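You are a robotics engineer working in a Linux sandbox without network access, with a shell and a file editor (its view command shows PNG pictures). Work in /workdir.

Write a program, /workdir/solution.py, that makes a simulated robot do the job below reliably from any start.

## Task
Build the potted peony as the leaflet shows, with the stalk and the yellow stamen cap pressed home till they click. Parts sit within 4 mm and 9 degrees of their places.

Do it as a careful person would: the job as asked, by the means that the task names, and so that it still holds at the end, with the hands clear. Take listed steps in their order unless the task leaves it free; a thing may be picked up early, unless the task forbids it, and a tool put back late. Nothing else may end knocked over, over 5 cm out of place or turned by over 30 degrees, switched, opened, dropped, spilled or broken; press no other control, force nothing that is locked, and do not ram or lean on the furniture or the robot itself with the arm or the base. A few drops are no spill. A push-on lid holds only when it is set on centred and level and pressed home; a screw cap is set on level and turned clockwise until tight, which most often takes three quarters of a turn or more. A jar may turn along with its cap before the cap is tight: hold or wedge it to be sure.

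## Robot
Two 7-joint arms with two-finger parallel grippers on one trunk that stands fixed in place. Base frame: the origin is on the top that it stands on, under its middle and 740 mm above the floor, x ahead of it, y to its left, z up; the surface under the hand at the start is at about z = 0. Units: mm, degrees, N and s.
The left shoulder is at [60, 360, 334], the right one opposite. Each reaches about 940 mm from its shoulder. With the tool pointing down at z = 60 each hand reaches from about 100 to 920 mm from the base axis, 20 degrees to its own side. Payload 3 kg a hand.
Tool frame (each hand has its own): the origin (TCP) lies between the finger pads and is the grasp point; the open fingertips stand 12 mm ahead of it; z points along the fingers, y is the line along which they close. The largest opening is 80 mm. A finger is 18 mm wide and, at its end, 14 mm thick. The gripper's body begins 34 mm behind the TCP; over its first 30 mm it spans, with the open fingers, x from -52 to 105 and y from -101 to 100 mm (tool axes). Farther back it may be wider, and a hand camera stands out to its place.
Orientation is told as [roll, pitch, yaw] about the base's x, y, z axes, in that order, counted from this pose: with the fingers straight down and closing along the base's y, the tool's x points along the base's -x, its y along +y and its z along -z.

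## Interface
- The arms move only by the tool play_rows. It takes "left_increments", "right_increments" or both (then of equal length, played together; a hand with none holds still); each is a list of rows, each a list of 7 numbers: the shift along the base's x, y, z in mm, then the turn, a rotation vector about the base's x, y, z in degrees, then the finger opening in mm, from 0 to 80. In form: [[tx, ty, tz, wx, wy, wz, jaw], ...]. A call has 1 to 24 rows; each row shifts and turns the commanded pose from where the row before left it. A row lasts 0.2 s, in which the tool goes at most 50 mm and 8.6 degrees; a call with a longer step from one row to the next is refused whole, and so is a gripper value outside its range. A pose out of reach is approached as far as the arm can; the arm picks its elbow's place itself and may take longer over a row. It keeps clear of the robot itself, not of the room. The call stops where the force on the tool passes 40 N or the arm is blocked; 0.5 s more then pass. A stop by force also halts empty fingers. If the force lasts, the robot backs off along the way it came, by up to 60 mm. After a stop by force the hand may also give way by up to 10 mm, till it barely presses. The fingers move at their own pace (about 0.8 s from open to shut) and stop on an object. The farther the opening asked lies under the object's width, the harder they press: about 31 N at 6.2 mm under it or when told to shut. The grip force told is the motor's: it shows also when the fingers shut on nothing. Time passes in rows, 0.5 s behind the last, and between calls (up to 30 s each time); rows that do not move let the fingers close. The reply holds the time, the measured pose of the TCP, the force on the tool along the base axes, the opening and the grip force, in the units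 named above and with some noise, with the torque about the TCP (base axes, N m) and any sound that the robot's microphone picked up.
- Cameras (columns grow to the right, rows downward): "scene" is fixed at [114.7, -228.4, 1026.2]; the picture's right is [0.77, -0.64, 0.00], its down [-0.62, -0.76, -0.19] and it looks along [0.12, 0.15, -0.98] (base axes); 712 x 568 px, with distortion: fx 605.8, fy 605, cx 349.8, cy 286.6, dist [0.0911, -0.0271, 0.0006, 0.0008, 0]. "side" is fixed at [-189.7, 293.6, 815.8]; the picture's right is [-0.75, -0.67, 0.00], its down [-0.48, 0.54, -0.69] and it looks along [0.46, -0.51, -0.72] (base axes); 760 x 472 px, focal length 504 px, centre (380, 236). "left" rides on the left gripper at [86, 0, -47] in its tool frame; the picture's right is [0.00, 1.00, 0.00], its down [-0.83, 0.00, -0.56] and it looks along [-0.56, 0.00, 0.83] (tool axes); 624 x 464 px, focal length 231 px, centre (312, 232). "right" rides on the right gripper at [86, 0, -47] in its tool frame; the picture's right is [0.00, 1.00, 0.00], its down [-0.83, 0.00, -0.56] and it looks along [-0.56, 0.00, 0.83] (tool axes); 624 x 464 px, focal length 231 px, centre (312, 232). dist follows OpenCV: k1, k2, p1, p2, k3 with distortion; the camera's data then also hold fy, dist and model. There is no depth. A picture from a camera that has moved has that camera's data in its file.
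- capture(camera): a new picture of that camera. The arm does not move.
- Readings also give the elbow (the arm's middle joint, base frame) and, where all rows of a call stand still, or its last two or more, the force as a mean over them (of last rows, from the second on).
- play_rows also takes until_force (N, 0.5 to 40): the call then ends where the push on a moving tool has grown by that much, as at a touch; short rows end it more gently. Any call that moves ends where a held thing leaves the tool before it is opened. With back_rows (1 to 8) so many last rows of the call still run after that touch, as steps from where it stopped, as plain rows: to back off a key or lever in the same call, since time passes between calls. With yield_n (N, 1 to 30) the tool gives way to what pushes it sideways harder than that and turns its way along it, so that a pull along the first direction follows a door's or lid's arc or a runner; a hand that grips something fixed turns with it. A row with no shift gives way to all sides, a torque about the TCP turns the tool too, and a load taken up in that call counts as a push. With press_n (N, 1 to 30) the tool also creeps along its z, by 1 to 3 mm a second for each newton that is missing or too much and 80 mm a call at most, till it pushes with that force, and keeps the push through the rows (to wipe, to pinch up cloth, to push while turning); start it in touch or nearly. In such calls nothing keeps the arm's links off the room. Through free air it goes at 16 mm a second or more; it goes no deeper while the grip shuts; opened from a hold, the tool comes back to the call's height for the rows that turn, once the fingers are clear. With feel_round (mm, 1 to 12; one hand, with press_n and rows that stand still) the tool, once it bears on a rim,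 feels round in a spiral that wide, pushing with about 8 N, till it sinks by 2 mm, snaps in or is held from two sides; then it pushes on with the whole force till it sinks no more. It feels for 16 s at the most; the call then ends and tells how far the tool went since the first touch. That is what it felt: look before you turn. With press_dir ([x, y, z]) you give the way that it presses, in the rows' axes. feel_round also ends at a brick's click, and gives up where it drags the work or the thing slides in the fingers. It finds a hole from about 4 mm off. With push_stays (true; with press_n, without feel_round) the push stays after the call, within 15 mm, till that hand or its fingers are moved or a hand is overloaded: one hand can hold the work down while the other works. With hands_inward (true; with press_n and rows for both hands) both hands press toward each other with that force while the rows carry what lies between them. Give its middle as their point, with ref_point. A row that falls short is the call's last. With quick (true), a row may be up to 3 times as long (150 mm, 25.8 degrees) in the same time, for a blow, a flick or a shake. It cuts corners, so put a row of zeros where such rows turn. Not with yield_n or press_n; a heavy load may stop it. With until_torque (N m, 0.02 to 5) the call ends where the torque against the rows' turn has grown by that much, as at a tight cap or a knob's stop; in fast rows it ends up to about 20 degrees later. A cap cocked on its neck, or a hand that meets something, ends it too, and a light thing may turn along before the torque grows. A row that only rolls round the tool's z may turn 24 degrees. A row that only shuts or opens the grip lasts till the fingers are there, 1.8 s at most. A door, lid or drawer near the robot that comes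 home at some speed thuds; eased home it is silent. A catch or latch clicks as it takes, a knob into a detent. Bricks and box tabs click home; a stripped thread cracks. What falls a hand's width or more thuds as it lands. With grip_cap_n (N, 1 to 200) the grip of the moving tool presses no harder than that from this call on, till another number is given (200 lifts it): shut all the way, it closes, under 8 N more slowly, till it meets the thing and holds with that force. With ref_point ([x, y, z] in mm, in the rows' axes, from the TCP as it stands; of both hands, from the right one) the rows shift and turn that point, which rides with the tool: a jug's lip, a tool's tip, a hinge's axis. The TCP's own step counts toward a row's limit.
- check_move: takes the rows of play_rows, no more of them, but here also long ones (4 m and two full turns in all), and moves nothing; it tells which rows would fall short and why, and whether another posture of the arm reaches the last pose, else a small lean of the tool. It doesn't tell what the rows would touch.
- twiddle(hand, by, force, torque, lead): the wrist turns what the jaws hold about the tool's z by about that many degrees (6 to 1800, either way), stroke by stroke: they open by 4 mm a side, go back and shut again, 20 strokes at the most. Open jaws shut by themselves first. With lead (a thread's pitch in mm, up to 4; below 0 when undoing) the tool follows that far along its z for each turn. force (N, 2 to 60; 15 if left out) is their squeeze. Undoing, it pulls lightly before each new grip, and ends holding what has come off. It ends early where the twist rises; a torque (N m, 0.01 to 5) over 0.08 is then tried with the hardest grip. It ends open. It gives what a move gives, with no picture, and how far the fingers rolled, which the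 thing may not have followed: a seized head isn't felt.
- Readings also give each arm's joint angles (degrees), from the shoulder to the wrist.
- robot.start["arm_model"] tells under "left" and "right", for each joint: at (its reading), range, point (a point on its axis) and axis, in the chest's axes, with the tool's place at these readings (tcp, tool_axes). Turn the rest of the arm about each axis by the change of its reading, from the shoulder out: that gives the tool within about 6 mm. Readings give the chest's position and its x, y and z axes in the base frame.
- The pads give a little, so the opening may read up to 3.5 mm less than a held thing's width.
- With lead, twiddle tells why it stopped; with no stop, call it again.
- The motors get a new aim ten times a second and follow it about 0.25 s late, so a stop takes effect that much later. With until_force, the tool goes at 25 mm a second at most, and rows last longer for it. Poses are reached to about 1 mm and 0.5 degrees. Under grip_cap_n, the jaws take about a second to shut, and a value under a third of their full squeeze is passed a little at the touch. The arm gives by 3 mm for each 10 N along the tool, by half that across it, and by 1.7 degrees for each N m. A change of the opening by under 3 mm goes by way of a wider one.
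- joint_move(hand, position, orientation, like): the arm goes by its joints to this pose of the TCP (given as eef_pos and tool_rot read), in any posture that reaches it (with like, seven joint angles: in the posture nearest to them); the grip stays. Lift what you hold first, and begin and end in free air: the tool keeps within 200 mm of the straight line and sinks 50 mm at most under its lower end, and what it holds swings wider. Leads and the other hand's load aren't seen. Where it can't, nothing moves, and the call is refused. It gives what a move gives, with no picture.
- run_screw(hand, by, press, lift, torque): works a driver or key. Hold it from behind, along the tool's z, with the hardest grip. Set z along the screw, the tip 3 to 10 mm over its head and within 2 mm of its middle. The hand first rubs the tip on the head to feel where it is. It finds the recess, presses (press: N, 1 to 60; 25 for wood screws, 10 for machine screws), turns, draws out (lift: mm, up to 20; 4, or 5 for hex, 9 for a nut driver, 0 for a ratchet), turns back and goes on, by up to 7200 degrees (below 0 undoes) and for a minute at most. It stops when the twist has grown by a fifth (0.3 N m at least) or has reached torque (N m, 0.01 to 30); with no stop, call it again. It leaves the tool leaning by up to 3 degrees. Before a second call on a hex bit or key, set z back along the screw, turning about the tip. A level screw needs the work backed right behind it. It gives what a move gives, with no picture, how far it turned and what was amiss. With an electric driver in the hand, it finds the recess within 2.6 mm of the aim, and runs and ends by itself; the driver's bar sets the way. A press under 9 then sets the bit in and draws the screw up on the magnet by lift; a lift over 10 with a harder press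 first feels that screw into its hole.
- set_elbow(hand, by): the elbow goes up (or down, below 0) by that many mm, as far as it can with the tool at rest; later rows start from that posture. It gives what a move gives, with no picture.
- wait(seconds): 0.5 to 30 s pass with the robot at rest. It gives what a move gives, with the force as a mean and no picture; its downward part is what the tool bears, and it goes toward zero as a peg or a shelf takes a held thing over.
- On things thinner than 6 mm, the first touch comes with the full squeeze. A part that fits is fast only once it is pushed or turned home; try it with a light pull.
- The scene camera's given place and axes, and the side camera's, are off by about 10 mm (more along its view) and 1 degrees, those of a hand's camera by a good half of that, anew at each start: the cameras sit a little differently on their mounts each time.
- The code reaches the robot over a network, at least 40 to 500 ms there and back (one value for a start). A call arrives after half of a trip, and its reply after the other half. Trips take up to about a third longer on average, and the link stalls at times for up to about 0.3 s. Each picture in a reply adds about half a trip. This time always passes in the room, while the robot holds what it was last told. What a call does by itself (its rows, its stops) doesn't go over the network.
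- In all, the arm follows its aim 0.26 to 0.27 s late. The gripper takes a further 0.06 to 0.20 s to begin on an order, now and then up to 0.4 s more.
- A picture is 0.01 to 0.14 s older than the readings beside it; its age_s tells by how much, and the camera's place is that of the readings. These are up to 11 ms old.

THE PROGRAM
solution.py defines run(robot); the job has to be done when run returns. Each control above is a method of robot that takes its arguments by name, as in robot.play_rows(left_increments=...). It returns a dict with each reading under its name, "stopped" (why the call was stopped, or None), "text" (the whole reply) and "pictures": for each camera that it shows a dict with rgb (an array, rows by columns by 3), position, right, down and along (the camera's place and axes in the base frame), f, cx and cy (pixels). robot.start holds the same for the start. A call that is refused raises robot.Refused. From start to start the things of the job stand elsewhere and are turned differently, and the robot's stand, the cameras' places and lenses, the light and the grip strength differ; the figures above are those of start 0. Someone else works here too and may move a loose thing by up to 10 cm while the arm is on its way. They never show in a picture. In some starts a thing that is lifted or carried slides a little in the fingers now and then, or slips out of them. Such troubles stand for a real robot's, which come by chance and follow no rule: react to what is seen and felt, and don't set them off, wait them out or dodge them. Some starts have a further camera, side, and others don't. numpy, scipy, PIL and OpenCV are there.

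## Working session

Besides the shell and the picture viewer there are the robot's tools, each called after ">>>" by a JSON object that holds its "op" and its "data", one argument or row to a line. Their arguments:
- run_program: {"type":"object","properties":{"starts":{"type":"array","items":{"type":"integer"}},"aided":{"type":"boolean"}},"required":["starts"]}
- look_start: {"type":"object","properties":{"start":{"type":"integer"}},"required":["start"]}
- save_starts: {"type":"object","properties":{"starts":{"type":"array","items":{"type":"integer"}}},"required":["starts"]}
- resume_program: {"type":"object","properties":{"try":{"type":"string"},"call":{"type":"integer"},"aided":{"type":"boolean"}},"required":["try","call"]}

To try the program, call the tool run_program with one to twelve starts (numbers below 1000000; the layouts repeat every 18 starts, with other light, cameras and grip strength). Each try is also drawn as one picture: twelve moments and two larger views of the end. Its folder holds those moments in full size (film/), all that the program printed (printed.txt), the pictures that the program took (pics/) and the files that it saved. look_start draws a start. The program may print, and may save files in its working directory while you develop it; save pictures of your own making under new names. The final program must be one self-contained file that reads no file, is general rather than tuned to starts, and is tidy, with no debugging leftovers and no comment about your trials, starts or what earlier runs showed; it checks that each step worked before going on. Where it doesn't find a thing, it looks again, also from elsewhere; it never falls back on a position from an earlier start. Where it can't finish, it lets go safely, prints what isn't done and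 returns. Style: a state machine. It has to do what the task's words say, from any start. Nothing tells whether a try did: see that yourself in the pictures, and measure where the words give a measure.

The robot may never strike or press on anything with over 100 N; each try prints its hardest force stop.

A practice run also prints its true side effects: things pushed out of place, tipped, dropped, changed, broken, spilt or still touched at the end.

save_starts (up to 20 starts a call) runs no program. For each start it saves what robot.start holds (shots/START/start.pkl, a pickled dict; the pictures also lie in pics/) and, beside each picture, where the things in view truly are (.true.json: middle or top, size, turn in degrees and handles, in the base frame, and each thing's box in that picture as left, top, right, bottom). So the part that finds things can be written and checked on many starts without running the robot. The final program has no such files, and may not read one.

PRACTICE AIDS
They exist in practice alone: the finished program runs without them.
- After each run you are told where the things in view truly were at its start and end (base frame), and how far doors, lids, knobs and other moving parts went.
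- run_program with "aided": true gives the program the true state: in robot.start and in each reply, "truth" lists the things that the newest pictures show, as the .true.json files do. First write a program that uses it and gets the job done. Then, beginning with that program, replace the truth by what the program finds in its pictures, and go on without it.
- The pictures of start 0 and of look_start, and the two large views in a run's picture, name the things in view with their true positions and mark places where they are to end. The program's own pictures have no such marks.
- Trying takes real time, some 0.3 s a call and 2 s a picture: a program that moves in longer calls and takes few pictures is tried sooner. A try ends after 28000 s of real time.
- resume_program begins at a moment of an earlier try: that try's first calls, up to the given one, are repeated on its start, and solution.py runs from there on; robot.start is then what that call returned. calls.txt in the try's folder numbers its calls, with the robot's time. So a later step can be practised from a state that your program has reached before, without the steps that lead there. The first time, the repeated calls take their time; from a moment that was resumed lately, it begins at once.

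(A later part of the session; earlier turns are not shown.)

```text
[1048.0 c559]   seat [-0.21 -0.89 -1.67] 1.36 0.28
[1048.0 c559] next_part ['small petal ring'] right s107 cpu 248
[1048.0 c559] find ['stamen cap'] right s108 cpu 248
[1059.8 c566]   fit [88, 89] [0.96 0.96] [79. 77.] [102. 102. 102. 102.] [312.   15.4   7.8] z[-0.004  0.007  1.   ]
[1059.8 c566]   bore 1.02
[1059.8 c566] pick ['stamen cap'] left s109 cpu 254
[1074.5 c571]   still at [0.79] [95] [0. 0. 0.]
[1081.9 c576]   shut 14.10 15 [ 0.3   0.39 -0.6 ] 0.00
[1084.6 c578] deliver ['stamen cap'] left s110 cpu 256
[1084.6 c578] carry ['stamen cap'] left s111 cpu 256
[1092.8 c581] aim ['stamen cap'] left s112 cpu 257
[1111.3 c591]   fit [91, 92] [0.46 0.6 ] [42. 42.] [19.] [177.9   6.6   0.4] z[0. 0. 1.]
[1111.3 c591]   fit [91, 92] [0.91 0.73] [42. 52.] [41. 40. 41. 32.] [178.2   6.8 309.9] z[-0.019 -0.006  1.   ]
[1111.3 c591]   eyes [(41, 129), (-78, 209)]
[1111.3 c591]   in hand [-0.23 -0.27 -1.82] tilt 0.02 tcp r,h 0.37 21.18 lean 0.02 was 0.00
[1111.3 c591]   plant [-0.56 -0.18 -0.05] [177.86   6.64 246.44]
[1111.3 c591] thread ['stamen cap'] left s113 cpu 264
[1122.3 c596]   threaded 5 4.43 [-0.4, 0.1, -0.2] 14.10
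[1122.3 c596] release ['stamen cap'] left s114 cpu 265
[1126.3 c599] check ['stamen cap'] left s115 cpu 265
[1137.9 c607]   fit [93, 94] [0.7  0.69] [80. 80.] [50.] [177.6   6.6 238.9] z[ 0.012 -0.004  1.   ]
[1137.9 c607]   seat [-0.25 -0.02  1.91] 0.74 0.26
[1137.9 c607] press_home ['stamen cap'] left s116 cpu 266
[1154.1 c614] heard snap
[1154.1 c614]   pressed [-0.26  0.16 10.16] [-0.4, -0.4, 1.7]
[1156.0 c615]   pressed [ 0.14 -1.84 10.16] [-0.9, 2.6, 21.7]
[1157.7 c616] check ['stamen cap'] left s117 cpu 267
[1171.0 c625]   fit [95, 96] [0.7  0.72] [80. 80.] [53.] [177.8   6.6 237.7] z[0.002 0.019 1.   ]
[1171.0 c625]   seat [-0.08 -0.08  0.72] 1.09 0.26
[1171.0 c625] next_part ['stamen cap'] left s118 cpu 268
[1171.0 c625] finish [] left s119 cpu 268
The peony is built.
[1176.5 c627] cpu 266.32 pictures 96 MB 305

start 47: the program ran to its end; ended at 1278 s after 645 calls; force stops 1, the hardest at 40 N; side effects: none; picture: runs/023_start47/film.png
truly, at the start (base frame, mm): weighted pot middle [329.0, -6.0, 41.0], turned -135.0 degrees; large leaf spray middle [431.0, 180.0, 18.0], turned -90.0 degrees; stem sleeve middle [287.0, 110.0, 21.0], turned 35.0 degrees; small leaf spray middle [255.0, 244.0, 18.0], turned 62.0 degrees; stem sleeve middle [353.0, -117.0, 21.0], turned 109.0 degrees; calyx middle [209.0, -73.0, 8.0], turned 107.0 degrees; large petal ring middle [461.0, -144.0, 24.0], turned -90.0 degrees; medium petal ring middle [231.0, -200.0, 24.0], turned -3.0 degrees; small petal ring middle [162.0, 8.0, 14.0], turned 20.0 degrees; flower stalk middle [479.0, -249.0, 113.0], turned -90.0 degrees; stamen cap middle [374.0, -201.0, 18.0], turned 138.0 degrees; leaflet middle [625.0, 0.0, 133.0], turned -90.0 degrees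; teal t-shirt middle [493.0, -472.0, 26.0]; shirt basket middle [495.0, -480.0, 30.0], turned -90.0 degrees; folded teal t-shirt middle [450.0, 415.0, 31.0], turned -89.0 degrees; peony board middle [365.0, 0.0, 18.0], turned -90.0 degrees
truly, at the end (base frame, mm): weighted pot middle [329.0, -6.0, 41.0], turned -135.0 degrees; large leaf spray middle [340.0, -17.0, 110.0], turned -45.0 degrees; stem sleeve middle [328.0, -6.0, 169.0], turned 136.0 degrees; small leaf spray middle [326.0, -18.0, 150.0], turned -106.0 degrees; stem sleeve middle [329.0, -6.0, 128.0], turned 69.0 degrees; calyx middle [327.0, -4.0, 189.0], turned 142.0 degrees; large petal ring middle [329.0, -7.0, 212.0], turned -88.0 degrees; medium petal ring middle [329.0, -6.0, 228.0], turned -93.0 degrees; small petal ring middle [329.0, -7.0, 241.0], turned 78.0 degrees; flower stalk middle [329.0, -6.0, 149.0], turned -60.0 degrees; stamen cap middle [329.0, -6.0, 255.0], turned -153.0 degrees; teal t-shirt middle [493.0, -472.0, 26.0]; folded teal t-shirt middle [450.0, 415.0, 31.0], turned -89.0 degrees; shirt basket middle [495.0, -480.0, 30.0], turned -90.0 degrees; folded teal t-shirt middle [460.0, 420.0, 10.0], turned -91.0 degrees
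n 10.27 was 0.00
[1137.4 c572]   plant [-0.02 -0.95  0.71] [328.8   -6.66 253.98]
[1137.4 c572] thread ['stamen cap'] right s115 cpu 268
stamen cap: the hand has no room to thread it
[1137.4 c572] recover ['stamen cap'] right s116 cpu 269
[1137.4 c572] deliver ['stamen cap'] right s117 cpu 269
[1137.4 c572] carry ['stamen cap'] right s118 cpu 269
[1144.4 c573] move_aside ['stamen cap'] right s119 cpu 269
[1149.3 c575] refused right [ 13.  -9.  27. 143.  57.  21. -95.] [  -0.    3.   29.  149.  104.  -20. -145.]
[1161.4 c582]   drift right [  45.   19.   -3.  149.  134.   -2. -145.] None [-35.  -8.  37.   5.  -9.  -9.   8.]
[1161.4 c582] find ['stamen cap'] right s120 cpu 271
[1171.8 c588]   fit [94, 95] [0.96 0.97] [77. 78.] [104. 104. 104. 104.] [ 345.3 -200.3    8. ] z[-0.005  0.004  1.   ]
[1171.8 c588]   bore 1.04
[1171.8 c588] pick ['stamen cap'] right s121 cpu 277
[1180.8 c591]   still at [0.84] [95] [0. 0. 0.]
[1189.5 c597]   shut 14.60 15 [-0.17 -1.08 -1.2 ] 0.00
[1192.3 c599] deliver ['stamen cap'] right s122 cpu 278
[1192.3 c599] carry ['stamen cap'] right s123 cpu 278
[1198.3 c602] aim ['stamen cap'] right s124 cpu 278
[1208.6 c609]   fit [97, 98] [0.68 0.64] [42. 42.] [30.] [328.8  -6.1   8.4] z[ 0. -0.  1.]
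[1208.6 c609]   fit [97, 98] [0.46 0.8 ] [53. 44.] [37. 37. 37. 39.] [328.6  -7.7 318.2] z[0.089 0.069 0.994]
[1208.6 c609]   eyes [(79, 133), (22, 129)]
[1208.6 c609]   in hand [ 0.21 -0.   -1.88] tilt 0.07 tcp r,h 0.23 21.02 lean 0.07 was 0.00
[1208.6 c609]   plant [0.06 0.51 0.41] [328.86  -6.16 254.39]
[1208.6 c609] thread ['stamen cap'] right s125 cpu 283
[1220.0 c614]   threaded 5 4.61 [-0.5, -1.2, -0.5] 14.10
[1220.0 c614] release ['stamen cap'] right s126 cpu 283
[1223.9 c617] check ['stamen cap'] right s127 cpu 283
[1237.1 c626]   fit [99, 100] [0.71 0.72] [80. 80.] [67.] [328.9  -6.1 246.3] z[-0.008  0.003  1.   ]
[1237.1 c626]   seat [0.08 0.06 1.38] 0.50 0.01
[1237.1 c626] press_home ['stamen cap'] right s128 cpu 284
[1255.7 c634] heard snap
[1255.7 c634]   pressed [ 1.24  0.96 10.21] [0.9, 0.5, 0.9]
[1257.7 c635]   pressed [ 0.94  0.16 10.21] [0.1, 1.0, 20.3]
[1259.5 c636] check ['stamen cap'] right s129 cpu 285
[1274.0 c644]   fit [101, 102] [0.71 0.74] [79. 80.] [62.] [329.4  -6.3 245.8] z[-0.022  0.022  1.   ]
[1274.0 c644]   seat [ 0.51 -0.16  0.9 ] 1.78 -0.13
[1274.0 c644] next_part ['stamen cap'] right s130 cpu 286
[1274.0 c644] finish [] right s131 cpu 286
The peony is built.
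[1277.5 c645] cpu 284.02 pictures 102 MB 305

start 48: the program ran to its end; ended at 1421 s after 682 calls; force stops 0; side effects: none; picture: runs/023_start48/film.png
truly, at the start (base frame, mm): weighted pot middle [265.0, -97.0, 41.0], turned -169.0 degrees; large leaf spray middle [431.0, 80.0, 18.0], turned -90.0 degrees; stem sleeve middle [182.0, 55.0, 13.0], turned -170.0 degrees; small leaf spray middle [168.0, 172.0, 10.0], turned 58.0 degrees; stem sleeve middle [418.0, -90.0, 21.0], turned -113.0 degrees; calyx middle [293.0, 136.0, 15.0], turned -31.0 degrees; large petal ring middle [377.0, -251.0, 24.0], turned -76.0 degrees; medium petal ring middle [186.0, -341.0, 16.0], turned 88.0 degrees; small petal ring middle [208.0, -233.0, 16.0], turned 113.0 degrees; flower stalk middle [482.0, -351.0, 113.0], turned -90.0 degrees; stamen cap middle [434.0, -368.0, 18.0], turned -132.0 degrees; leaflet middle [626.0, -91.0, 133.0], turned -90.0 degrees; peony board middle [365.0, -100.0, 18.0], turned -90.0 degrees; teal t-shirt middle [493.0, -572.0, 26.0]; shirt basket middle [495.0, -580.0, 30.0], turned -90.0 degrees
truly, at the end (base frame, mm): weighted pot middle [265.0, -97.0, 41.0], turned -169.0 degrees; large leaf spray middle [254.0, -85.0, 110.0], turned 131.0 degrees; stem sleeve middle [265.0, -97.0, 169.0], turned 159.0 degrees; small leaf spray middle [273.0, -105.0, 151.0], turned -49.0 degrees; stem sleeve middle [265.0, -97.0, 129.0], turned -65.0 degrees; calyx middle [263.0, -97.0, 189.0], turned -161.0 degrees; large petal ring middle [265.0, -97.0, 212.0], turned -151.0 degrees; medium petal ring middle [186.0, -341.0, 16.0], turned 88.0 degrees; small petal ring middle [208.0, -233.0, 16.0], turned 113.0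 degrees; flower stalk middle [265.0, -97.0, 149.0], turned -45.0 degrees; stamen cap middle [434.0, -368.0, 18.0], turned -132.0 degrees; folded teal t-shirt middle [450.0, 315.0, 31.0], turned -89.0 degrees; folded teal t-shirt middle [460.0, 319.0, 10.0], turned -91.0 degrees; teal t-shirt middle [493.0, -572.0, 26.0]
g: the fingers did not get round it: None
[1211.2 c581] recover ['medium petal ring'] right s103 cpu 271
[1213.7 c583] find ['medium petal ring'] right s104 cpu 271
[1213.7 c584] refused right [ -45.   19.   -3.  160. -151.  -27.  -91.] [ -14.   16.    4.  151. -160.  -29.  115.]
[1232.7 c593]   fit [91, 92] [1.06 1.05] [69. 69.] [155. 156. 154. 155.] [ 185.6 -339.7   -0.3] z[ 0.004 -0.001  1.   ]
[1232.7 c593]   fit [91, 92] [0.71 0.13] [57. 57.] [1. 6. 8. 8.] [ 184.4 -346.3   26.5] z[-0.191  0.361 -0.913]
[1232.7 c593] pick ['medium petal ring'] right s105 cpu 279
[1247.5 c597]   still at [0.62] [189] [0. 0. 0.]
medium petal ring: the fingers did not get round it: None
[1253.4 c601] recover ['medium petal ring'] right s106 cpu 280
[1256.0 c603] find ['medium petal ring'] right s107 cpu 280
[1275.3 c612]   fit [94, 95] [1.06 1.05] [69. 69.] [155. 155. 155. 155.] [ 185.6 -339.5   -0.6] z[ 0.004 -0.005  1.   ]
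[1275.3 c612]   fit [94, 95] [0.75 0.12] [57. 57.] [  7. -12.  10.   8.] [ 184.7 -343.2   25.7] z[ 0.361  0.132 -0.923]
[1275.3 c612] pick ['medium petal ring'] right s108 cpu 287
[1289.5 c617]   still at [0.6] [189] [0. 0. 0.]
medium petal ring: the fingers did not get round it: None
[1294.5 c620] recover ['medium petal ring'] right s109 cpu 288
[1297.0 c622] find ['medium petal ring'] right s110 cpu 288
[1322.2 c634]   fit [97, 98] [1.09 1.07] [69. 69.] [154. 155. 154. 154.] [ 186.2 -339.2   -0.1] z[-0.024 -0.018  1.   ]
[1322.2 c634]   fit [97, 98] [-0.01  0.85] [57. 57.] [-10. -20.  -3.   4.] [ 189.6 -333.2   31.7] z[-0.216  0.119 -0.969]
[1322.2 c634] pick ['medium petal ring'] left s111 cpu 295
[1346.4 c643]   still at [0.58] [189] [0. 0. 0.]
medium petal ring: the fingers did not get round it: None
[1352.3 c647] recover ['medium petal ring'] right s112 cpu 297
[1355.0 c649] find ['medium petal ring'] right s113 cpu 297
[1381.8 c663]   fit [100, 101] [1.12 1.09] [69. 69.] [144. 142. 143. 144.] [ 185.9 -339.6   -0.1] z[-0.005  0.009  1.   ]
[1381.8 c663]   fit [100, 101] [0.65 0.15] [57. 57.] [-29. -22. -10. -12.] [ 198.3 -339.6   36.2] z[-0.167 -0.236 -0.957]
[1381.8 c663] pick ['medium petal ring'] left s114 cpu 304
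[1403.8 c672]   still at [0.6] [189] [0. 0. 0.]
medium petal ring: the fingers did not get round it: None
[1409.8 c676] recover ['medium petal ring'] right s115 cpu 305
[1412.3 c678] finish ['medium petal ring'] right s116 cpu 305
Not done: medium petal ring, small petal ring, stamen cap
[1421.1 c682] cpu 303.08 pictures 102 MB 304

start 49: the program ran to its end; ended at 1378 s after 688 calls; force stops 0; side effects: none; picture: runs/023_start49/film.png
truly, at the start (base frame, mm): weighted pot middle [433.0, -122.0, 41.0], turned -172.0 degrees; large leaf spray middle [431.0, 80.0, 18.0], turned -90.0 degrees; stem sleeve middle [100.0, 61.0, 13.0], turned -174.0 degrees; small leaf spray middle [296.0, 77.0, 18.0], turned 71.0 degrees; stem sleeve middle [545.0, -398.0, 13.0], turned -12.0 degrees; calyx middle [155.0, -151.0, 7.0], turned -18.0 degrees; large petal ring middle [151.0, -31.0, 16.0], turned 170.0 degrees; medium petal ring middle [379.0, -263.0, 24.0], turned -79.0 degrees; small petal ring middle [402.0, -360.0, 22.0], turned -84.0 degrees; flower stalk middle [482.0, -351.0, 113.0], turned -90.0 degrees; stamen cap middle [265.0, -242.0, 18.0], turned -121.0 degrees; leaflet middle [625.0, -100.0, 133.0], turned -90.0 degrees; peony board middle [365.0, -100.0, 18.0], turned -90.0 degrees; teal t-shirt middle [493.0, -572.0, 26.0]; shirt basket middle [495.0, -580.0, 30.0], turned -90.0 degrees
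truly, at the end (base frame, mm): weighted pot middle [433.0, -122.0, 41.0], turned -172.0 degrees; large leaf spray middle [434.0, -136.0, 110.0], turned -86.0 degrees; stem sleeve middle [433.0, -122.0, 169.0], turned -143.0 degrees; small leaf spray middle [444.0, -126.0, 150.0], turned -23.0 degrees; stem sleeve middle [433.0, -122.0, 128.0], turned -21.0 degrees; calyx middle [432.0, -124.0, 189.0], turned -132.0 degrees; large petal ring middle [433.0, -123.0, 212.0], turned -68.0 degrees; medium petal ring middle [433.0, -122.0, 228.0], turned -135.0 degrees; small petal ring middle [432.0, -122.0, 241.0], turned -39.0 degrees; flower stalk middle [433.0, -122.0, 149.0], turned -75.0 degrees; stamen cap middle [433.0, -122.0, 255.0], turned 132.0 degrees; folded teal t-shirt middle [450.0, 315.0, 31.0], turned -89.0 degrees; folded teal t-shirt middle [460.0, 320.0, 10.0], turned -91.0 degrees
 54.00
[1221.4 c595] release ['small petal ring'] right s123 cpu 404
[1225.2 c598] check ['small petal ring'] right s124 cpu 404
[1237.2 c607]   fit [95, 96] [0.84 0.79] [69. 69.] [98.] [ 432.3 -122.6  227.3] z[0.012 0.023 1.   ]
[1237.2 c607]   seat [-0.74 -0.34 -0.86] 1.46 -0.01
[1237.2 c607] next_part ['small petal ring'] right s125 cpu 406
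[1237.2 c607] find ['stamen cap'] right s126 cpu 406
[1261.9 c621]   fit [97, 98] [1.04 0.99] [78. 77.] [110. 110. 110. 110.] [ 265.5 -241.8    7.8] z[-0.015  0.004  1.   ]
[1261.9 c621]   bore 1.05
[1261.9 c621] pick ['stamen cap'] right s127 cpu 412
[1278.2 c628]   still at [0.81] [95] [0. 0. 0.]
[1286.2 c634]   shut 14.20 15 [0.76 0.51 0.  ] 0.00
[1288.7 c636]   drift right [  51.   15.  -31.  156. -147.  -14.  -12.] [ 12.  -3. -10.  -1.  -7.  -4.   9.] [ 17.  -2. -16.   0.  -3.  -4.   4.]
[1288.7 c636] deliver ['stamen cap'] right s128 cpu 414
[1288.7 c636] carry ['stamen cap'] right s129 cpu 414
[1288.7 c637] refused right [  68.   12.  -47.  156. -150.  -18.   -8.] [  76.   -5.  -19.  155. -156.   -4.   40.]
[1299.3 c642] aim ['stamen cap'] right s130 cpu 415
[1311.4 c649]   fit [100, 101] [0.53 0.37] [42. 42.] [13.] [ 432.8 -121.8    8.9] z[ 0. -0.  1.]
[1311.4 c649]   fit [100, 101] [0.76 0.63] [56. 53.] [46. 45. 46. 11.] [ 433.6 -121.9  316.3] z[-0.049  0.04   0.998]
[1311.4 c649]   eyes [(102, 140), (62, 137)]
[1311.4 c649]   in hand [-0.63 -0.17 -0.96] tilt 0.17 tcp r,h 0.85 22.14 lean 0.17 was 0.00
[1311.4 c649]   plant [-0.29  0.37  1.3 ] [ 432.77 -121.89  254.91]
[1311.4 c649] thread ['stamen cap'] right s131 cpu 419
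[1321.5 c654]   threaded 7 7.05 [0.5, 0.9, 0.1] 14.20
[1321.5 c654] release ['stamen cap'] right s132 cpu 419
[1325.3 c657] check ['stamen cap'] right s133 cpu 419
[1337.0 c666]   fit [102, 103] [0.75 0.69] [79. 79.] [60.] [ 433.  -122.1  246.7] z[-0.014  0.03   0.999]
[1337.0 c666]   seat [ 0.26 -0.24  1.26] 1.92 -0.08
[1337.0 c666] press_home ['stamen cap'] right s134 cpu 421
[1354.4 c674] heard snap
[1354.4 c674]   pressed [1.03 0.19 9.79] [1.2, -0.1, -0.1]
[1356.1 c675]   pressed [1.53 0.69 9.59] [-2.2, -0.8, 22.2]
[1357.9 c676] check ['stamen cap'] right s135 cpu 421
[1372.9 c686]   fit [104, 105] [0.73 0.71] [80. 80.] [62.] [ 433.  -122.3  245.6] z[-0.011  0.027  1.   ]
[1372.9 c686]   seat [ 0.23 -0.41  0.17] 1.69 -0.16
[1372.9 c686] next_part ['stamen cap'] right s136 cpu 423
[1372.9 c686] finish [] right s137 cpu 423
The peony is built.
[1378.3 c688] cpu 420.47 pictures 105 MB 305

start 50: the program ran to its end; ended at 1299 s after 649 calls; force stops 0; side effects: none; picture: runs/023_start50/film.png
truly, at the start (base frame, mm): weighted pot middle [294.0, 33.0, 41.0], turned -94.0 degrees; large leaf spray middle [431.0, 130.0, 18.0], turned -90.0 degrees; stem sleeve middle [257.0, 166.0, 21.0], turned 30.0 degrees; small leaf spray middle [139.0, 110.0, 10.0], turned -171.0 degrees; stem sleeve middle [383.0, 218.0, 21.0], turned -156.0 degrees; calyx middle [483.0, -37.0, 15.0], turned 158.0 degrees; large petal ring middle [435.0, -190.0, 24.0], turned -90.0 degrees; medium petal ring middle [276.0, -396.0, 16.0], turned -10.0 degrees; small petal ring middle [242.0, -214.0, 22.0], turned 39.0 degrees; flower stalk middle [482.0, -301.0, 113.0], turned -90.0 degrees; stamen cap middle [295.0, -64.0, 18.0], turned -55.0 degrees;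 folded teal t-shirt middle [450.0, 365.0, 31.0], turned -89.0 degrees; folded teal t-shirt middle [460.0, 370.0, 10.0], turned -91.0 degrees; leaflet middle [625.0, -50.0, 133.0], turned -90.0 degrees; peony board middle [365.0, -50.0, 18.0], turned -90.0 degrees; teal t-shirt middle [493.0, -522.0, 26.0]
truly, at the end (base frame, mm): weighted pot middle [294.0, 33.0, 41.0], turned -94.0 degrees; large leaf spray middle [280.0, 27.0, 110.0], turned -161.0 degrees; stem sleeve middle [294.0, 33.0, 169.0], turned 44.0 degrees; small leaf spray middle [292.0, 21.0, 150.0], turned -102.0 degrees; stem sleeve middle [294.0, 33.0, 128.0], turned -41.0 degrees; calyx middle [292.0, 32.0, 189.0], turned -150.0 degrees; large petal ring middle [293.0, 34.0, 212.0], turned 113.0 degrees; medium petal ring middle [294.0, 33.0, 228.0], turned 169.0 degrees; small petal ring middle [294.0, 32.0, 241.0], turned 98.0 degrees; flower stalk middle [294.0, 33.0, 149.0], turned -60.0 degrees; stamen cap middle [294.0, 33.0, 255.0], turned 106.0 degrees; folded teal t-shirt middle [450.0, 365.0, 31.0], turned -89.0 degrees; folded teal t-shirt middle [460.0, 370.0, 10.0], turned -91.0 degrees; teal t-shirt middle [493.0, -522.0, 26.0]
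5.6 c575]   fit [91, 92] [0.74 0.72] [50. 50.] [32. 32. 32. 32.] [294.3  32.6 319.5] z[-0.008  0.079  0.997]
[1145.6 c575]   eyes [(95, 133), (57, 130)]
[1145.6 c575]   in hand [-1.31  0.23 -2.65] tilt 0.07 tcp r,h 0.78 20.13 lean 12.06 was 12.00
[1145.6 c575]   plant [-1.02 -0.52 -0.68] [293.17  32.36 253.6 ]
[1145.6 c575] thread ['stamen cap'] right s109 cpu 257
stamen cap: the hand has no room to thread it
[1145.6 c575] recover ['stamen cap'] right s110 cpu 257
[1145.6 c575] deliver ['stamen cap'] right s111 cpu 257
[1145.6 c575] carry ['stamen cap'] right s112 cpu 257
[1152.7 c576] move_aside ['stamen cap'] right s113 cpu 258
[1168.6 c582] find ['stamen cap'] right s114 cpu 260
[1181.8 c589]   fit [93, 94] [0.92 0.96] [78. 78.] [112. 112.  79. 111.] [ 370.7 -150.1    8.1] z[0.002 0.009 1.   ]
[1181.8 c589]   bore 1.01
[1181.8 c589] pick ['stamen cap'] right s115 cpu 266
[1194.3 c593]   still at [0.8] [95] [0. 0. 0.]
[1203.5 c599]   shut 14.30 15 [-0.91 -1.51 -0.3 ] 0.00
[1206.4 c601] deliver ['stamen cap'] right s116 cpu 267
[1206.4 c601] carry ['stamen cap'] right s117 cpu 267
[1214.9 c604] aim ['stamen cap'] right s118 cpu 268
[1228.6 c613]   fit [96, 97] [0.52 0.55] [42. 42.] [20.] [293.8  33.4   8.9] z[-0. -0.  1.]
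[1228.6 c613]   fit [96, 97] [0.68 0.63] [55. 52.] [32. 32. 32. 31.] [293.   33.7 317. ] z[0.001 0.006 1.   ]
[1228.6 c613]   eyes [(57, 130), (115, 131)]
[1228.6 c613]   in hand [-1.15  0.25 -1.19] tilt 0.03 tcp r,h 1.17 21.81 lean 0.03 was 0.00
[1228.6 c613]   plant [0.53 0.97 1.27] [293.7   33.33 254.87]
[1228.6 c613] thread ['stamen cap'] right s119 cpu 272
[1239.7 c618]   threaded 7 6.48 [1.5, 0.9, 0.0] 14.30
[1239.7 c618] release ['stamen cap'] right s120 cpu 272
[1243.8 c621] check ['stamen cap'] right s121 cpu 272
[1255.5 c629]   fit [98, 99] [0.85 0.8 ] [79. 80.] [84.] [294.3  32.8 247.1] z[-0.013  0.029  0.999]
[1255.5 c629]   seat [ 0.61 -0.53  1.74] 1.82 -0.15
[1255.5 c629] press_home ['stamen cap'] right s122 cpu 274
[1272.3 c636] heard snap
[1272.3 c636]   pressed [0.6  0.17 9.83] [-0.6, 0.4, 0.7]
[1274.1 c637]   pressed [0.8  0.87 9.53] [-1.5, -2.6, 20.7]
[1276.1 c638] check ['stamen cap'] right s123 cpu 274
[1290.7 c647]   fit [100, 101] [0.74 0.71] [80. 79.] [64.] [293.9  32.9 245.2] z[-0.001  0.001  1.   ]
[1290.7 c647]   seat [ 0.17 -0.47 -0.16] 0.07 0.01
[1290.7 c647] next_part ['stamen cap'] right s124 cpu 276
[1290.7 c647] finish [] right s125 cpu 276
The peony is built.
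[1298.3 c649] cpu 273.37 pictures 101 MB 304

start 52: the program ran to its end; ended at 1319 s after 624 calls; force stops 0; side effects: none; picture: runs/023_start52/film.png
truly, at the start (base frame, mm): weighted pot middle [377.0, -3.0, 41.0], turned -106.0 degrees; large leaf spray middle [381.0, 180.0, 18.0], turned -90.0 degrees; stem sleeve middle [83.0, 214.0, 13.0], turned 157.0 degrees; small leaf spray middle [249.0, 188.0, 18.0], turned 85.0 degrees; stem sleeve middle [292.0, 71.0, 21.0], turned 121.0 degrees; calyx middle [87.0, 48.0, 7.0], turned -1.0 degrees; large petal ring middle [397.0, -128.0, 24.0], turned -179.0 degrees; medium petal ring middle [246.0, -134.0, 24.0], turned -146.0 degrees; small petal ring middle [193.0, 3.0, 22.0], turned -63.0 degrees; flower stalk middle [432.0, -251.0, 113.0], turned -90.0 degrees; stamen cap middle [412.0, -218.0, 18.0], turned 171.0 degrees; folded teal t-shirt middle [400.0, 415.0, 31.0], turned -89.0 degrees; leaflet middle [575.0, 0.0, 133.0], turned -90.0 degrees; folded teal t-shirt middle [410.0, 420.0, 10.0], turned -91.0 degrees; teal t-shirt middle [443.0, -472.0, 26.0]; shirt basket middle [445.0, -480.0, 30.0], turned -90.0 degrees
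truly, at the end (base frame, mm): weighted pot middle [377.0, -3.0, 41.0], turned -106.0 degrees; large leaf spray middle [389.0, -14.0, 110.0], turned -46.0 degrees; stem sleeve middle [377.0, -3.0, 169.0], turned -68.0 degrees; small leaf spray middle [389.0, 0.0, 150.0], turned 13.0 degrees; stem sleeve middle [377.0, -3.0, 128.0], turned 44.0 degrees; calyx middle [380.0, -2.0, 189.0], turned 19.0 degrees; large petal ring middle [377.0, -3.0, 212.0], turned -132.0 degrees; medium petal ring middle [378.0, -3.0, 228.0], turned 155.0 degrees; small petal ring middle [376.0, -3.0, 241.0], turned -47.0 degrees; flower stalk middle [377.0, -3.0, 149.0], turned -45.0 degrees; stamen cap middle [377.0, -3.0, 255.0], turned 129.0 degrees; folded teal t-shirt middle [400.0, 415.0, 31.0], turned -89.0 degrees; folded teal t-shirt middle [410.0, 420.0, 10.0], turned -91.0 degrees; teal t-shirt middle [443.0, -472.0, 26.0]; shirt basket middle [445.0, -480.0, 30.0], turned -90.0 degrees
37), (-23, 136)]
[1149.3 c543]   in hand [-0.66  1.01 -0.28] tilt 0.95 tcp r,h 0.91 23.74 lean 0.95 was 0.00
[1149.3 c543]   plant [ 0.13 -0.52  0.32] [377.22  -3.26 254.6 ]
[1149.3 c543] thread ['small petal ring'] left s102 cpu 255
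[1162.9 c548]   threaded 18 18.34 [-0.4, 0.4, -0.1] 53.90
[1162.9 c548] release ['small petal ring'] left s103 cpu 255
[1167.2 c551] check ['small petal ring'] left s104 cpu 255
[1179.6 c560]   fit [86, 87] [0.81 0.71] [69. 69.] [102.] [376.4  -3.  227.2] z[0.032 0.017 0.999]
[1179.6 c560]   seat [-0.78  0.26 -1.86] 2.05 -0.05
[1179.6 c560] next_part ['small petal ring'] left s105 cpu 257
[1179.6 c560] find ['stamen cap'] left s106 cpu 257
[1198.4 c569]   fit [88, 89] [0.98 0.94] [77. 77.] [108. 108. 108. 108.] [ 412.  -217.9    8.4] z[-0.003  0.01   1.   ]
[1198.4 c569]   bore 1.11
[1198.4 c569] pick ['stamen cap'] right s107 cpu 263
[1208.8 c573]   still at [0.54] [95] [0. 0. 0.]
[1216.0 c577]   shut 14.00 15 [ 0.23 -0.03  0.  ] 0.00
[1218.8 c579] deliver ['stamen cap'] right s108 cpu 265
[1218.8 c579] carry ['stamen cap'] right s109 cpu 265
[1226.8 c582] aim ['stamen cap'] right s110 cpu 265
[1238.9 c588]   fit [91, 92] [0.61 0.6 ] [42. 42.] [26.] [376.8  -2.6   8.8] z[-0. -0.  1.]
[1238.9 c588]   fit [91, 92] [0.65 0.74] [53. 55.] [46. 47. 47. 40.] [377.2  -3.4 317.2] z[-0.004  0.025  1.   ]
[1238.9 c588]   eyes [(99, 137), (59, 135)]
[1238.9 c588]   in hand [ 0.14 -0.03 -0.87] tilt 0.08 tcp r,h 0.12 22.13 lean 0.08 was 0.00
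[1238.9 c588]   plant [-0.41  0.65  0.21] [376.81  -2.61 254.82]
[1238.9 c588] thread ['stamen cap'] right s111 cpu 272
[1251.1 c593]   threaded 7 7.54 [-0.8, -0.3, -0.3] 14.00
[1251.1 c593] release ['stamen cap'] right s112 cpu 272
[1255.3 c596] check ['stamen cap'] right s113 cpu 272
[1275.0 c605]   fit [93, 94] [0.75 0.68] [80. 80.] [59.] [376.5  -2.6 246.8] z[-0.012  0.003  1.   ]
[1275.0 c605]   seat [-0.34  0.01  1.46] 0.69 0.11
[1275.0 c605] press_home ['stamen cap'] right s114 cpu 274
[1295.2 c613] heard snap
[1295.2 c613]   pressed [-0.01  0.71  9.78] [-0.3, -0.3, 1.1]
[1297.2 c614]   pressed [1.19 0.61 9.98] [-3.0, -0.3, 20.9]
[1299.2 c615] check ['stamen cap'] right s115 cpu 274
[1314.2 c623]   fit [95, 96] [0.64 0.74] [79. 79.] [61.] [376.8  -3.3 246. ] z[-0.008  0.022  1.   ]
[1314.2 c623]   seat [ 0.04 -0.7   0.69] 1.36 -0.08
[1314.2 c623] next_part ['stamen cap'] right s116 cpu 276
[1314.2 c623] finish [] right s117 cpu 276
The peony is built.
[1318.4 c624] cpu 273.34 pictures 96 MB 305

start 53: the program ran to its end; ended at 1136 s after 580 calls; force stops 0; side effects: none; picture: runs/023_start53/film.png
truly, at the start (base frame, mm): weighted pot middle [345.0, 0.0, 41.0], turned -90.0 degrees; large leaf spray middle [431.0, 180.0, 18.0], turned -90.0 degrees; stem sleeve middle [261.0, 289.0, 13.0], turned 170.0 degrees; small leaf spray middle [462.0, 43.0, 18.0], turned -19.0 degrees; stem sleeve middle [386.0, -241.0, 21.0], turned 6.0 degrees; calyx middle [248.0, 78.0, 15.0], turned -113.0 degrees; large petal ring middle [435.0, -140.0, 24.0], turned -90.0 degrees; medium petal ring middle [298.0, -185.0, 24.0], turned -170.0 degrees; small petal ring middle [155.0, 8.0, 14.0], turned -29.0 degrees; flower stalk middle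 [482.0, -251.0, 113.0], turned -90.0 degrees; stamen cap middle [440.0, -233.0, 18.0], turned -87.0 degrees; leaflet middle [625.0, 0.0, 133.0], turned -90.0 degrees; teal t-shirt middle [493.0, -472.0, 26.0]; peony board middle [365.0, 0.0, 18.0], turned -90.0 degrees; shirt basket middle [495.0, -480.0, 30.0], turned -90.0 degrees; folded teal t-shirt middle [450.0, 415.0, 31.0], turned -89.0 degrees
truly, at the end (base frame, mm): weighted pot middle [345.0, 0.0, 41.0], turned -90.0 degrees; large leaf spray middle [346.0, -15.0, 110.0], turned -89.0 degrees; stem sleeve middle [345.0, 1.0, 169.0], turned -174.0 degrees; small leaf spray middle [355.0, -5.0, 150.0], turned -29.0 degrees; stem sleeve middle [345.0, 1.0, 128.0], turned 66.0 degrees; calyx middle [343.0, 0.0, 189.0], turned -162.0 degrees; large petal ring middle [345.0, 1.0, 212.0], turned -37.0 degrees; medium petal ring middle [345.0, 0.0, 228.0], turned 132.0 degrees; small petal ring middle [344.0, 0.0, 241.0], turned 16.0 degrees; flower stalk middle [345.0, 0.0, 149.0], turned -45.0 degrees; stamen cap middle [345.0, 0.0, 255.0], turned 5.0 degrees; folded teal t-shirt middle [450.0, 415.0, 31.0], turned -89.0 degrees; folded teal t-shirt middle [460.0, 420.0, 10.0], turned -91.0 degrees; teal t-shirt middle [493.0, -472.0, 26.0]; shirt basket middle [495.0, -480.0, 30.0], turned -90.0 degrees
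eyes [(-98, 130), (-40, 169)]
[982.7 c502]   in hand [-0.7  -0.1   0.08] tilt 0.13 tcp r,h 0.85 23.98 lean 0.13 was 0.00
[982.7 c502]   plant [-0.17 -0.09  0.49] [344.94  -0.06 254.19]
[982.7 c502] thread ['small petal ring'] left s97 cpu 228
[993.0 c505]   threaded 18 17.37 [0.6, -0.3, -0.2] 53.80
[993.0 c505] release ['small petal ring'] left s98 cpu 228
[997.1 c508] check ['small petal ring'] left s99 cpu 228
[1009.8 c517]   fit [82, 83] [0.84 0.93] [69. 69.] [100.] [344.4  -0.4 227.5] z[0.022 0.006 1.   ]
[1009.8 c517]   seat [-0.55 -0.36 -1.16] 1.30 0.07
[1009.8 c517] next_part ['small petal ring'] left s100 cpu 230
[1009.8 c517] find ['stamen cap'] left s101 cpu 230
[1024.3 c525]   fit [84, 85] [0.97 0.96] [77. 77.] [104. 104.  77. 104.] [ 440.2 -233.     8. ] z[-0.009  0.     1.   ]
[1024.3 c525]   bore 1.09
[1024.3 c525] pick ['stamen cap'] right s102 cpu 236
[1034.9 c529]   still at [0.88] [95] [0. 0. 0.]
[1041.9 c533]   shut 14.40 15 [ 0.66  0.66 -0.7 ] 0.00
[1044.7 c535] deliver ['stamen cap'] right s103 cpu 238
[1044.7 c535] carry ['stamen cap'] right s104 cpu 238
[1052.3 c538] aim ['stamen cap'] right s105 cpu 239
[1065.2 c546]   fit [87, 88] [0.53 0.5 ] [42. 42.] [18.] [345.1  -0.1   8.2] z[0. 0. 1.]
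[1065.2 c546]   fit [87, 88] [0.55 0.73] [47. 55.] [36. 39. 35. 36.] [344.9  -1.  318.5] z[-0.047  0.091  0.995]
[1065.2 c546]   eyes [(78, 125), (118, 125)]
[1065.2 c546]   in hand [ 0.44 -0.09 -1.93] tilt 0.08 tcp r,h 0.23 21.07 lean 0.08 was 0.00
[1065.2 c546]   plant [ 0.16 -0.01  0.02] [345.1   -0.07 254.21]
[1065.2 c546] thread ['stamen cap'] right s106 cpu 243
[1075.4 c550]   threaded 5 4.78 [0.3, -0.9, -0.1] 14.40
[1075.4 c550] release ['stamen cap'] right s107 cpu 243
[1079.7 c553] check ['stamen cap'] right s108 cpu 244
[1096.2 c563]   fit [89, 90] [0.78 0.67] [80. 80.] [73.] [345.    0.1 246.9] z[-0.022  0.024  0.999]
[1096.2 c563]   seat [-0.06  0.14  2.16] 1.85 0.03
[1096.2 c563] press_home ['stamen cap'] right s109 cpu 245
[1113.9 c569] heard snap
[1113.9 c569]   pressed [-0.5   0.57 10.39] [-0.1, 0.4, 1.2]
[1115.9 c570]   pressed [ 0.5   0.57 10.49] [-3.0, 0.2, 20.1]
[1117.8 c571] check ['stamen cap'] right s110 cpu 246
[1131.8 c579]   fit [91, 92] [0.78 0.69] [80. 79.] [67.] [345.1   0.1 245.7] z[-0.03   0.027  0.999]
[1131.8 c579]   seat [-0.01  0.15  0.98] 2.32 0.14
[1131.8 c579] next_part ['stamen cap'] right s111 cpu 248
[1131.8 c579] finish [] right s112 cpu 248
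The peony is built.
[1135.5 c580] cpu 245.45 pictures 92 MB 303
```

```bash
cd /workdir; wc -l src/*.py; for d in runs/023_*; do echo == $d; grep -v '^\[' $d/printed.txt | cut -c1-200 | head -20; grep -E "STOPPED|beware" $d/printed.txt | cut -c1-200| head; done
```

```text
   186 src/10_geometry.py
   137 src/20_arm.py
   131 src/30_camera.py
   181 src/34_outline.py
   211 src/36_parts.py
   442 src/40_motion.py
   204 src/50_survey.py
   692 src/60_builder.py
    53 src/dev_collect.py
    40 src/dev_probe.py
   129 src/dev_tail.py
  2406 total
== runs/023_start40
The peony is built.
[498.9 c238]   beware left 30.36
[544.0 c253]   beware left 109.51
== runs/023_start42
lower sleeve: it is not where it was seen
medium petal ring: the hand has no room to thread it
stamen cap: it is not where it was seen
The peony is built.
[1231.7 c626] STOPPED play_rows stopped in row 2 (right hand): the held thing left the tool; the comma [([345.1, -124.1, 37.8], 0.0)] None
== runs/023_start46
medium petal ring: the hand has no room to thread it
The peony is built.
== runs/023_start47
large leaf spray: it has swung in the fingers
medium petal ring: the left arm was stopped on its way: stopped (left hand): the force on the tool passed its limit at 40 N (the readings are from after the stop); the commanded pose is now the measur
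stamen cap: the hand has no room to thread it
The peony is built.
[923.7 c457] STOPPED joint_move stopped (left hand): the force on the tool passed its limit at 40 N (t [([484.8, 498.4, 694.4], 79.9)] None
== runs/023_start48
medium petal ring: the fingers did not get round it: None
medium petal ring: the fingers did not get round it: None
medium petal ring: the fingers did not get round it: None
medium petal ring: the fingers did not get round it: None
medium petal ring: the fingers did not get round it: None
medium petal ring: the fingers did not get round it: None
medium petal ring: the fingers did not get round it: None
medium petal ring: the fingers did not get round it: None
medium petal ring: the fingers did not get round it: None
medium petal ring: the fingers did not get round it: None
medium petal ring: the fingers did not get round it: None
Not done: medium petal ring, small petal ring, stamen cap
== runs/023_start49
small leaf spray: no free way for the arm
small leaf spray: no free way for the arm
small leaf spray: it has swung in the fingers
small leaf spray: it has swung in the fingers
large petal ring: the hand has no room to thread it
The peony is built.
== runs/023_start50
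lower sleeve: it is not where it was seen
stamen cap: the hand has no room to thread it
The peony is built.
== runs/023_start52
large leaf spray: it has swung in the fingers
The peony is built.
== runs/023_start53
The peony is built.
```

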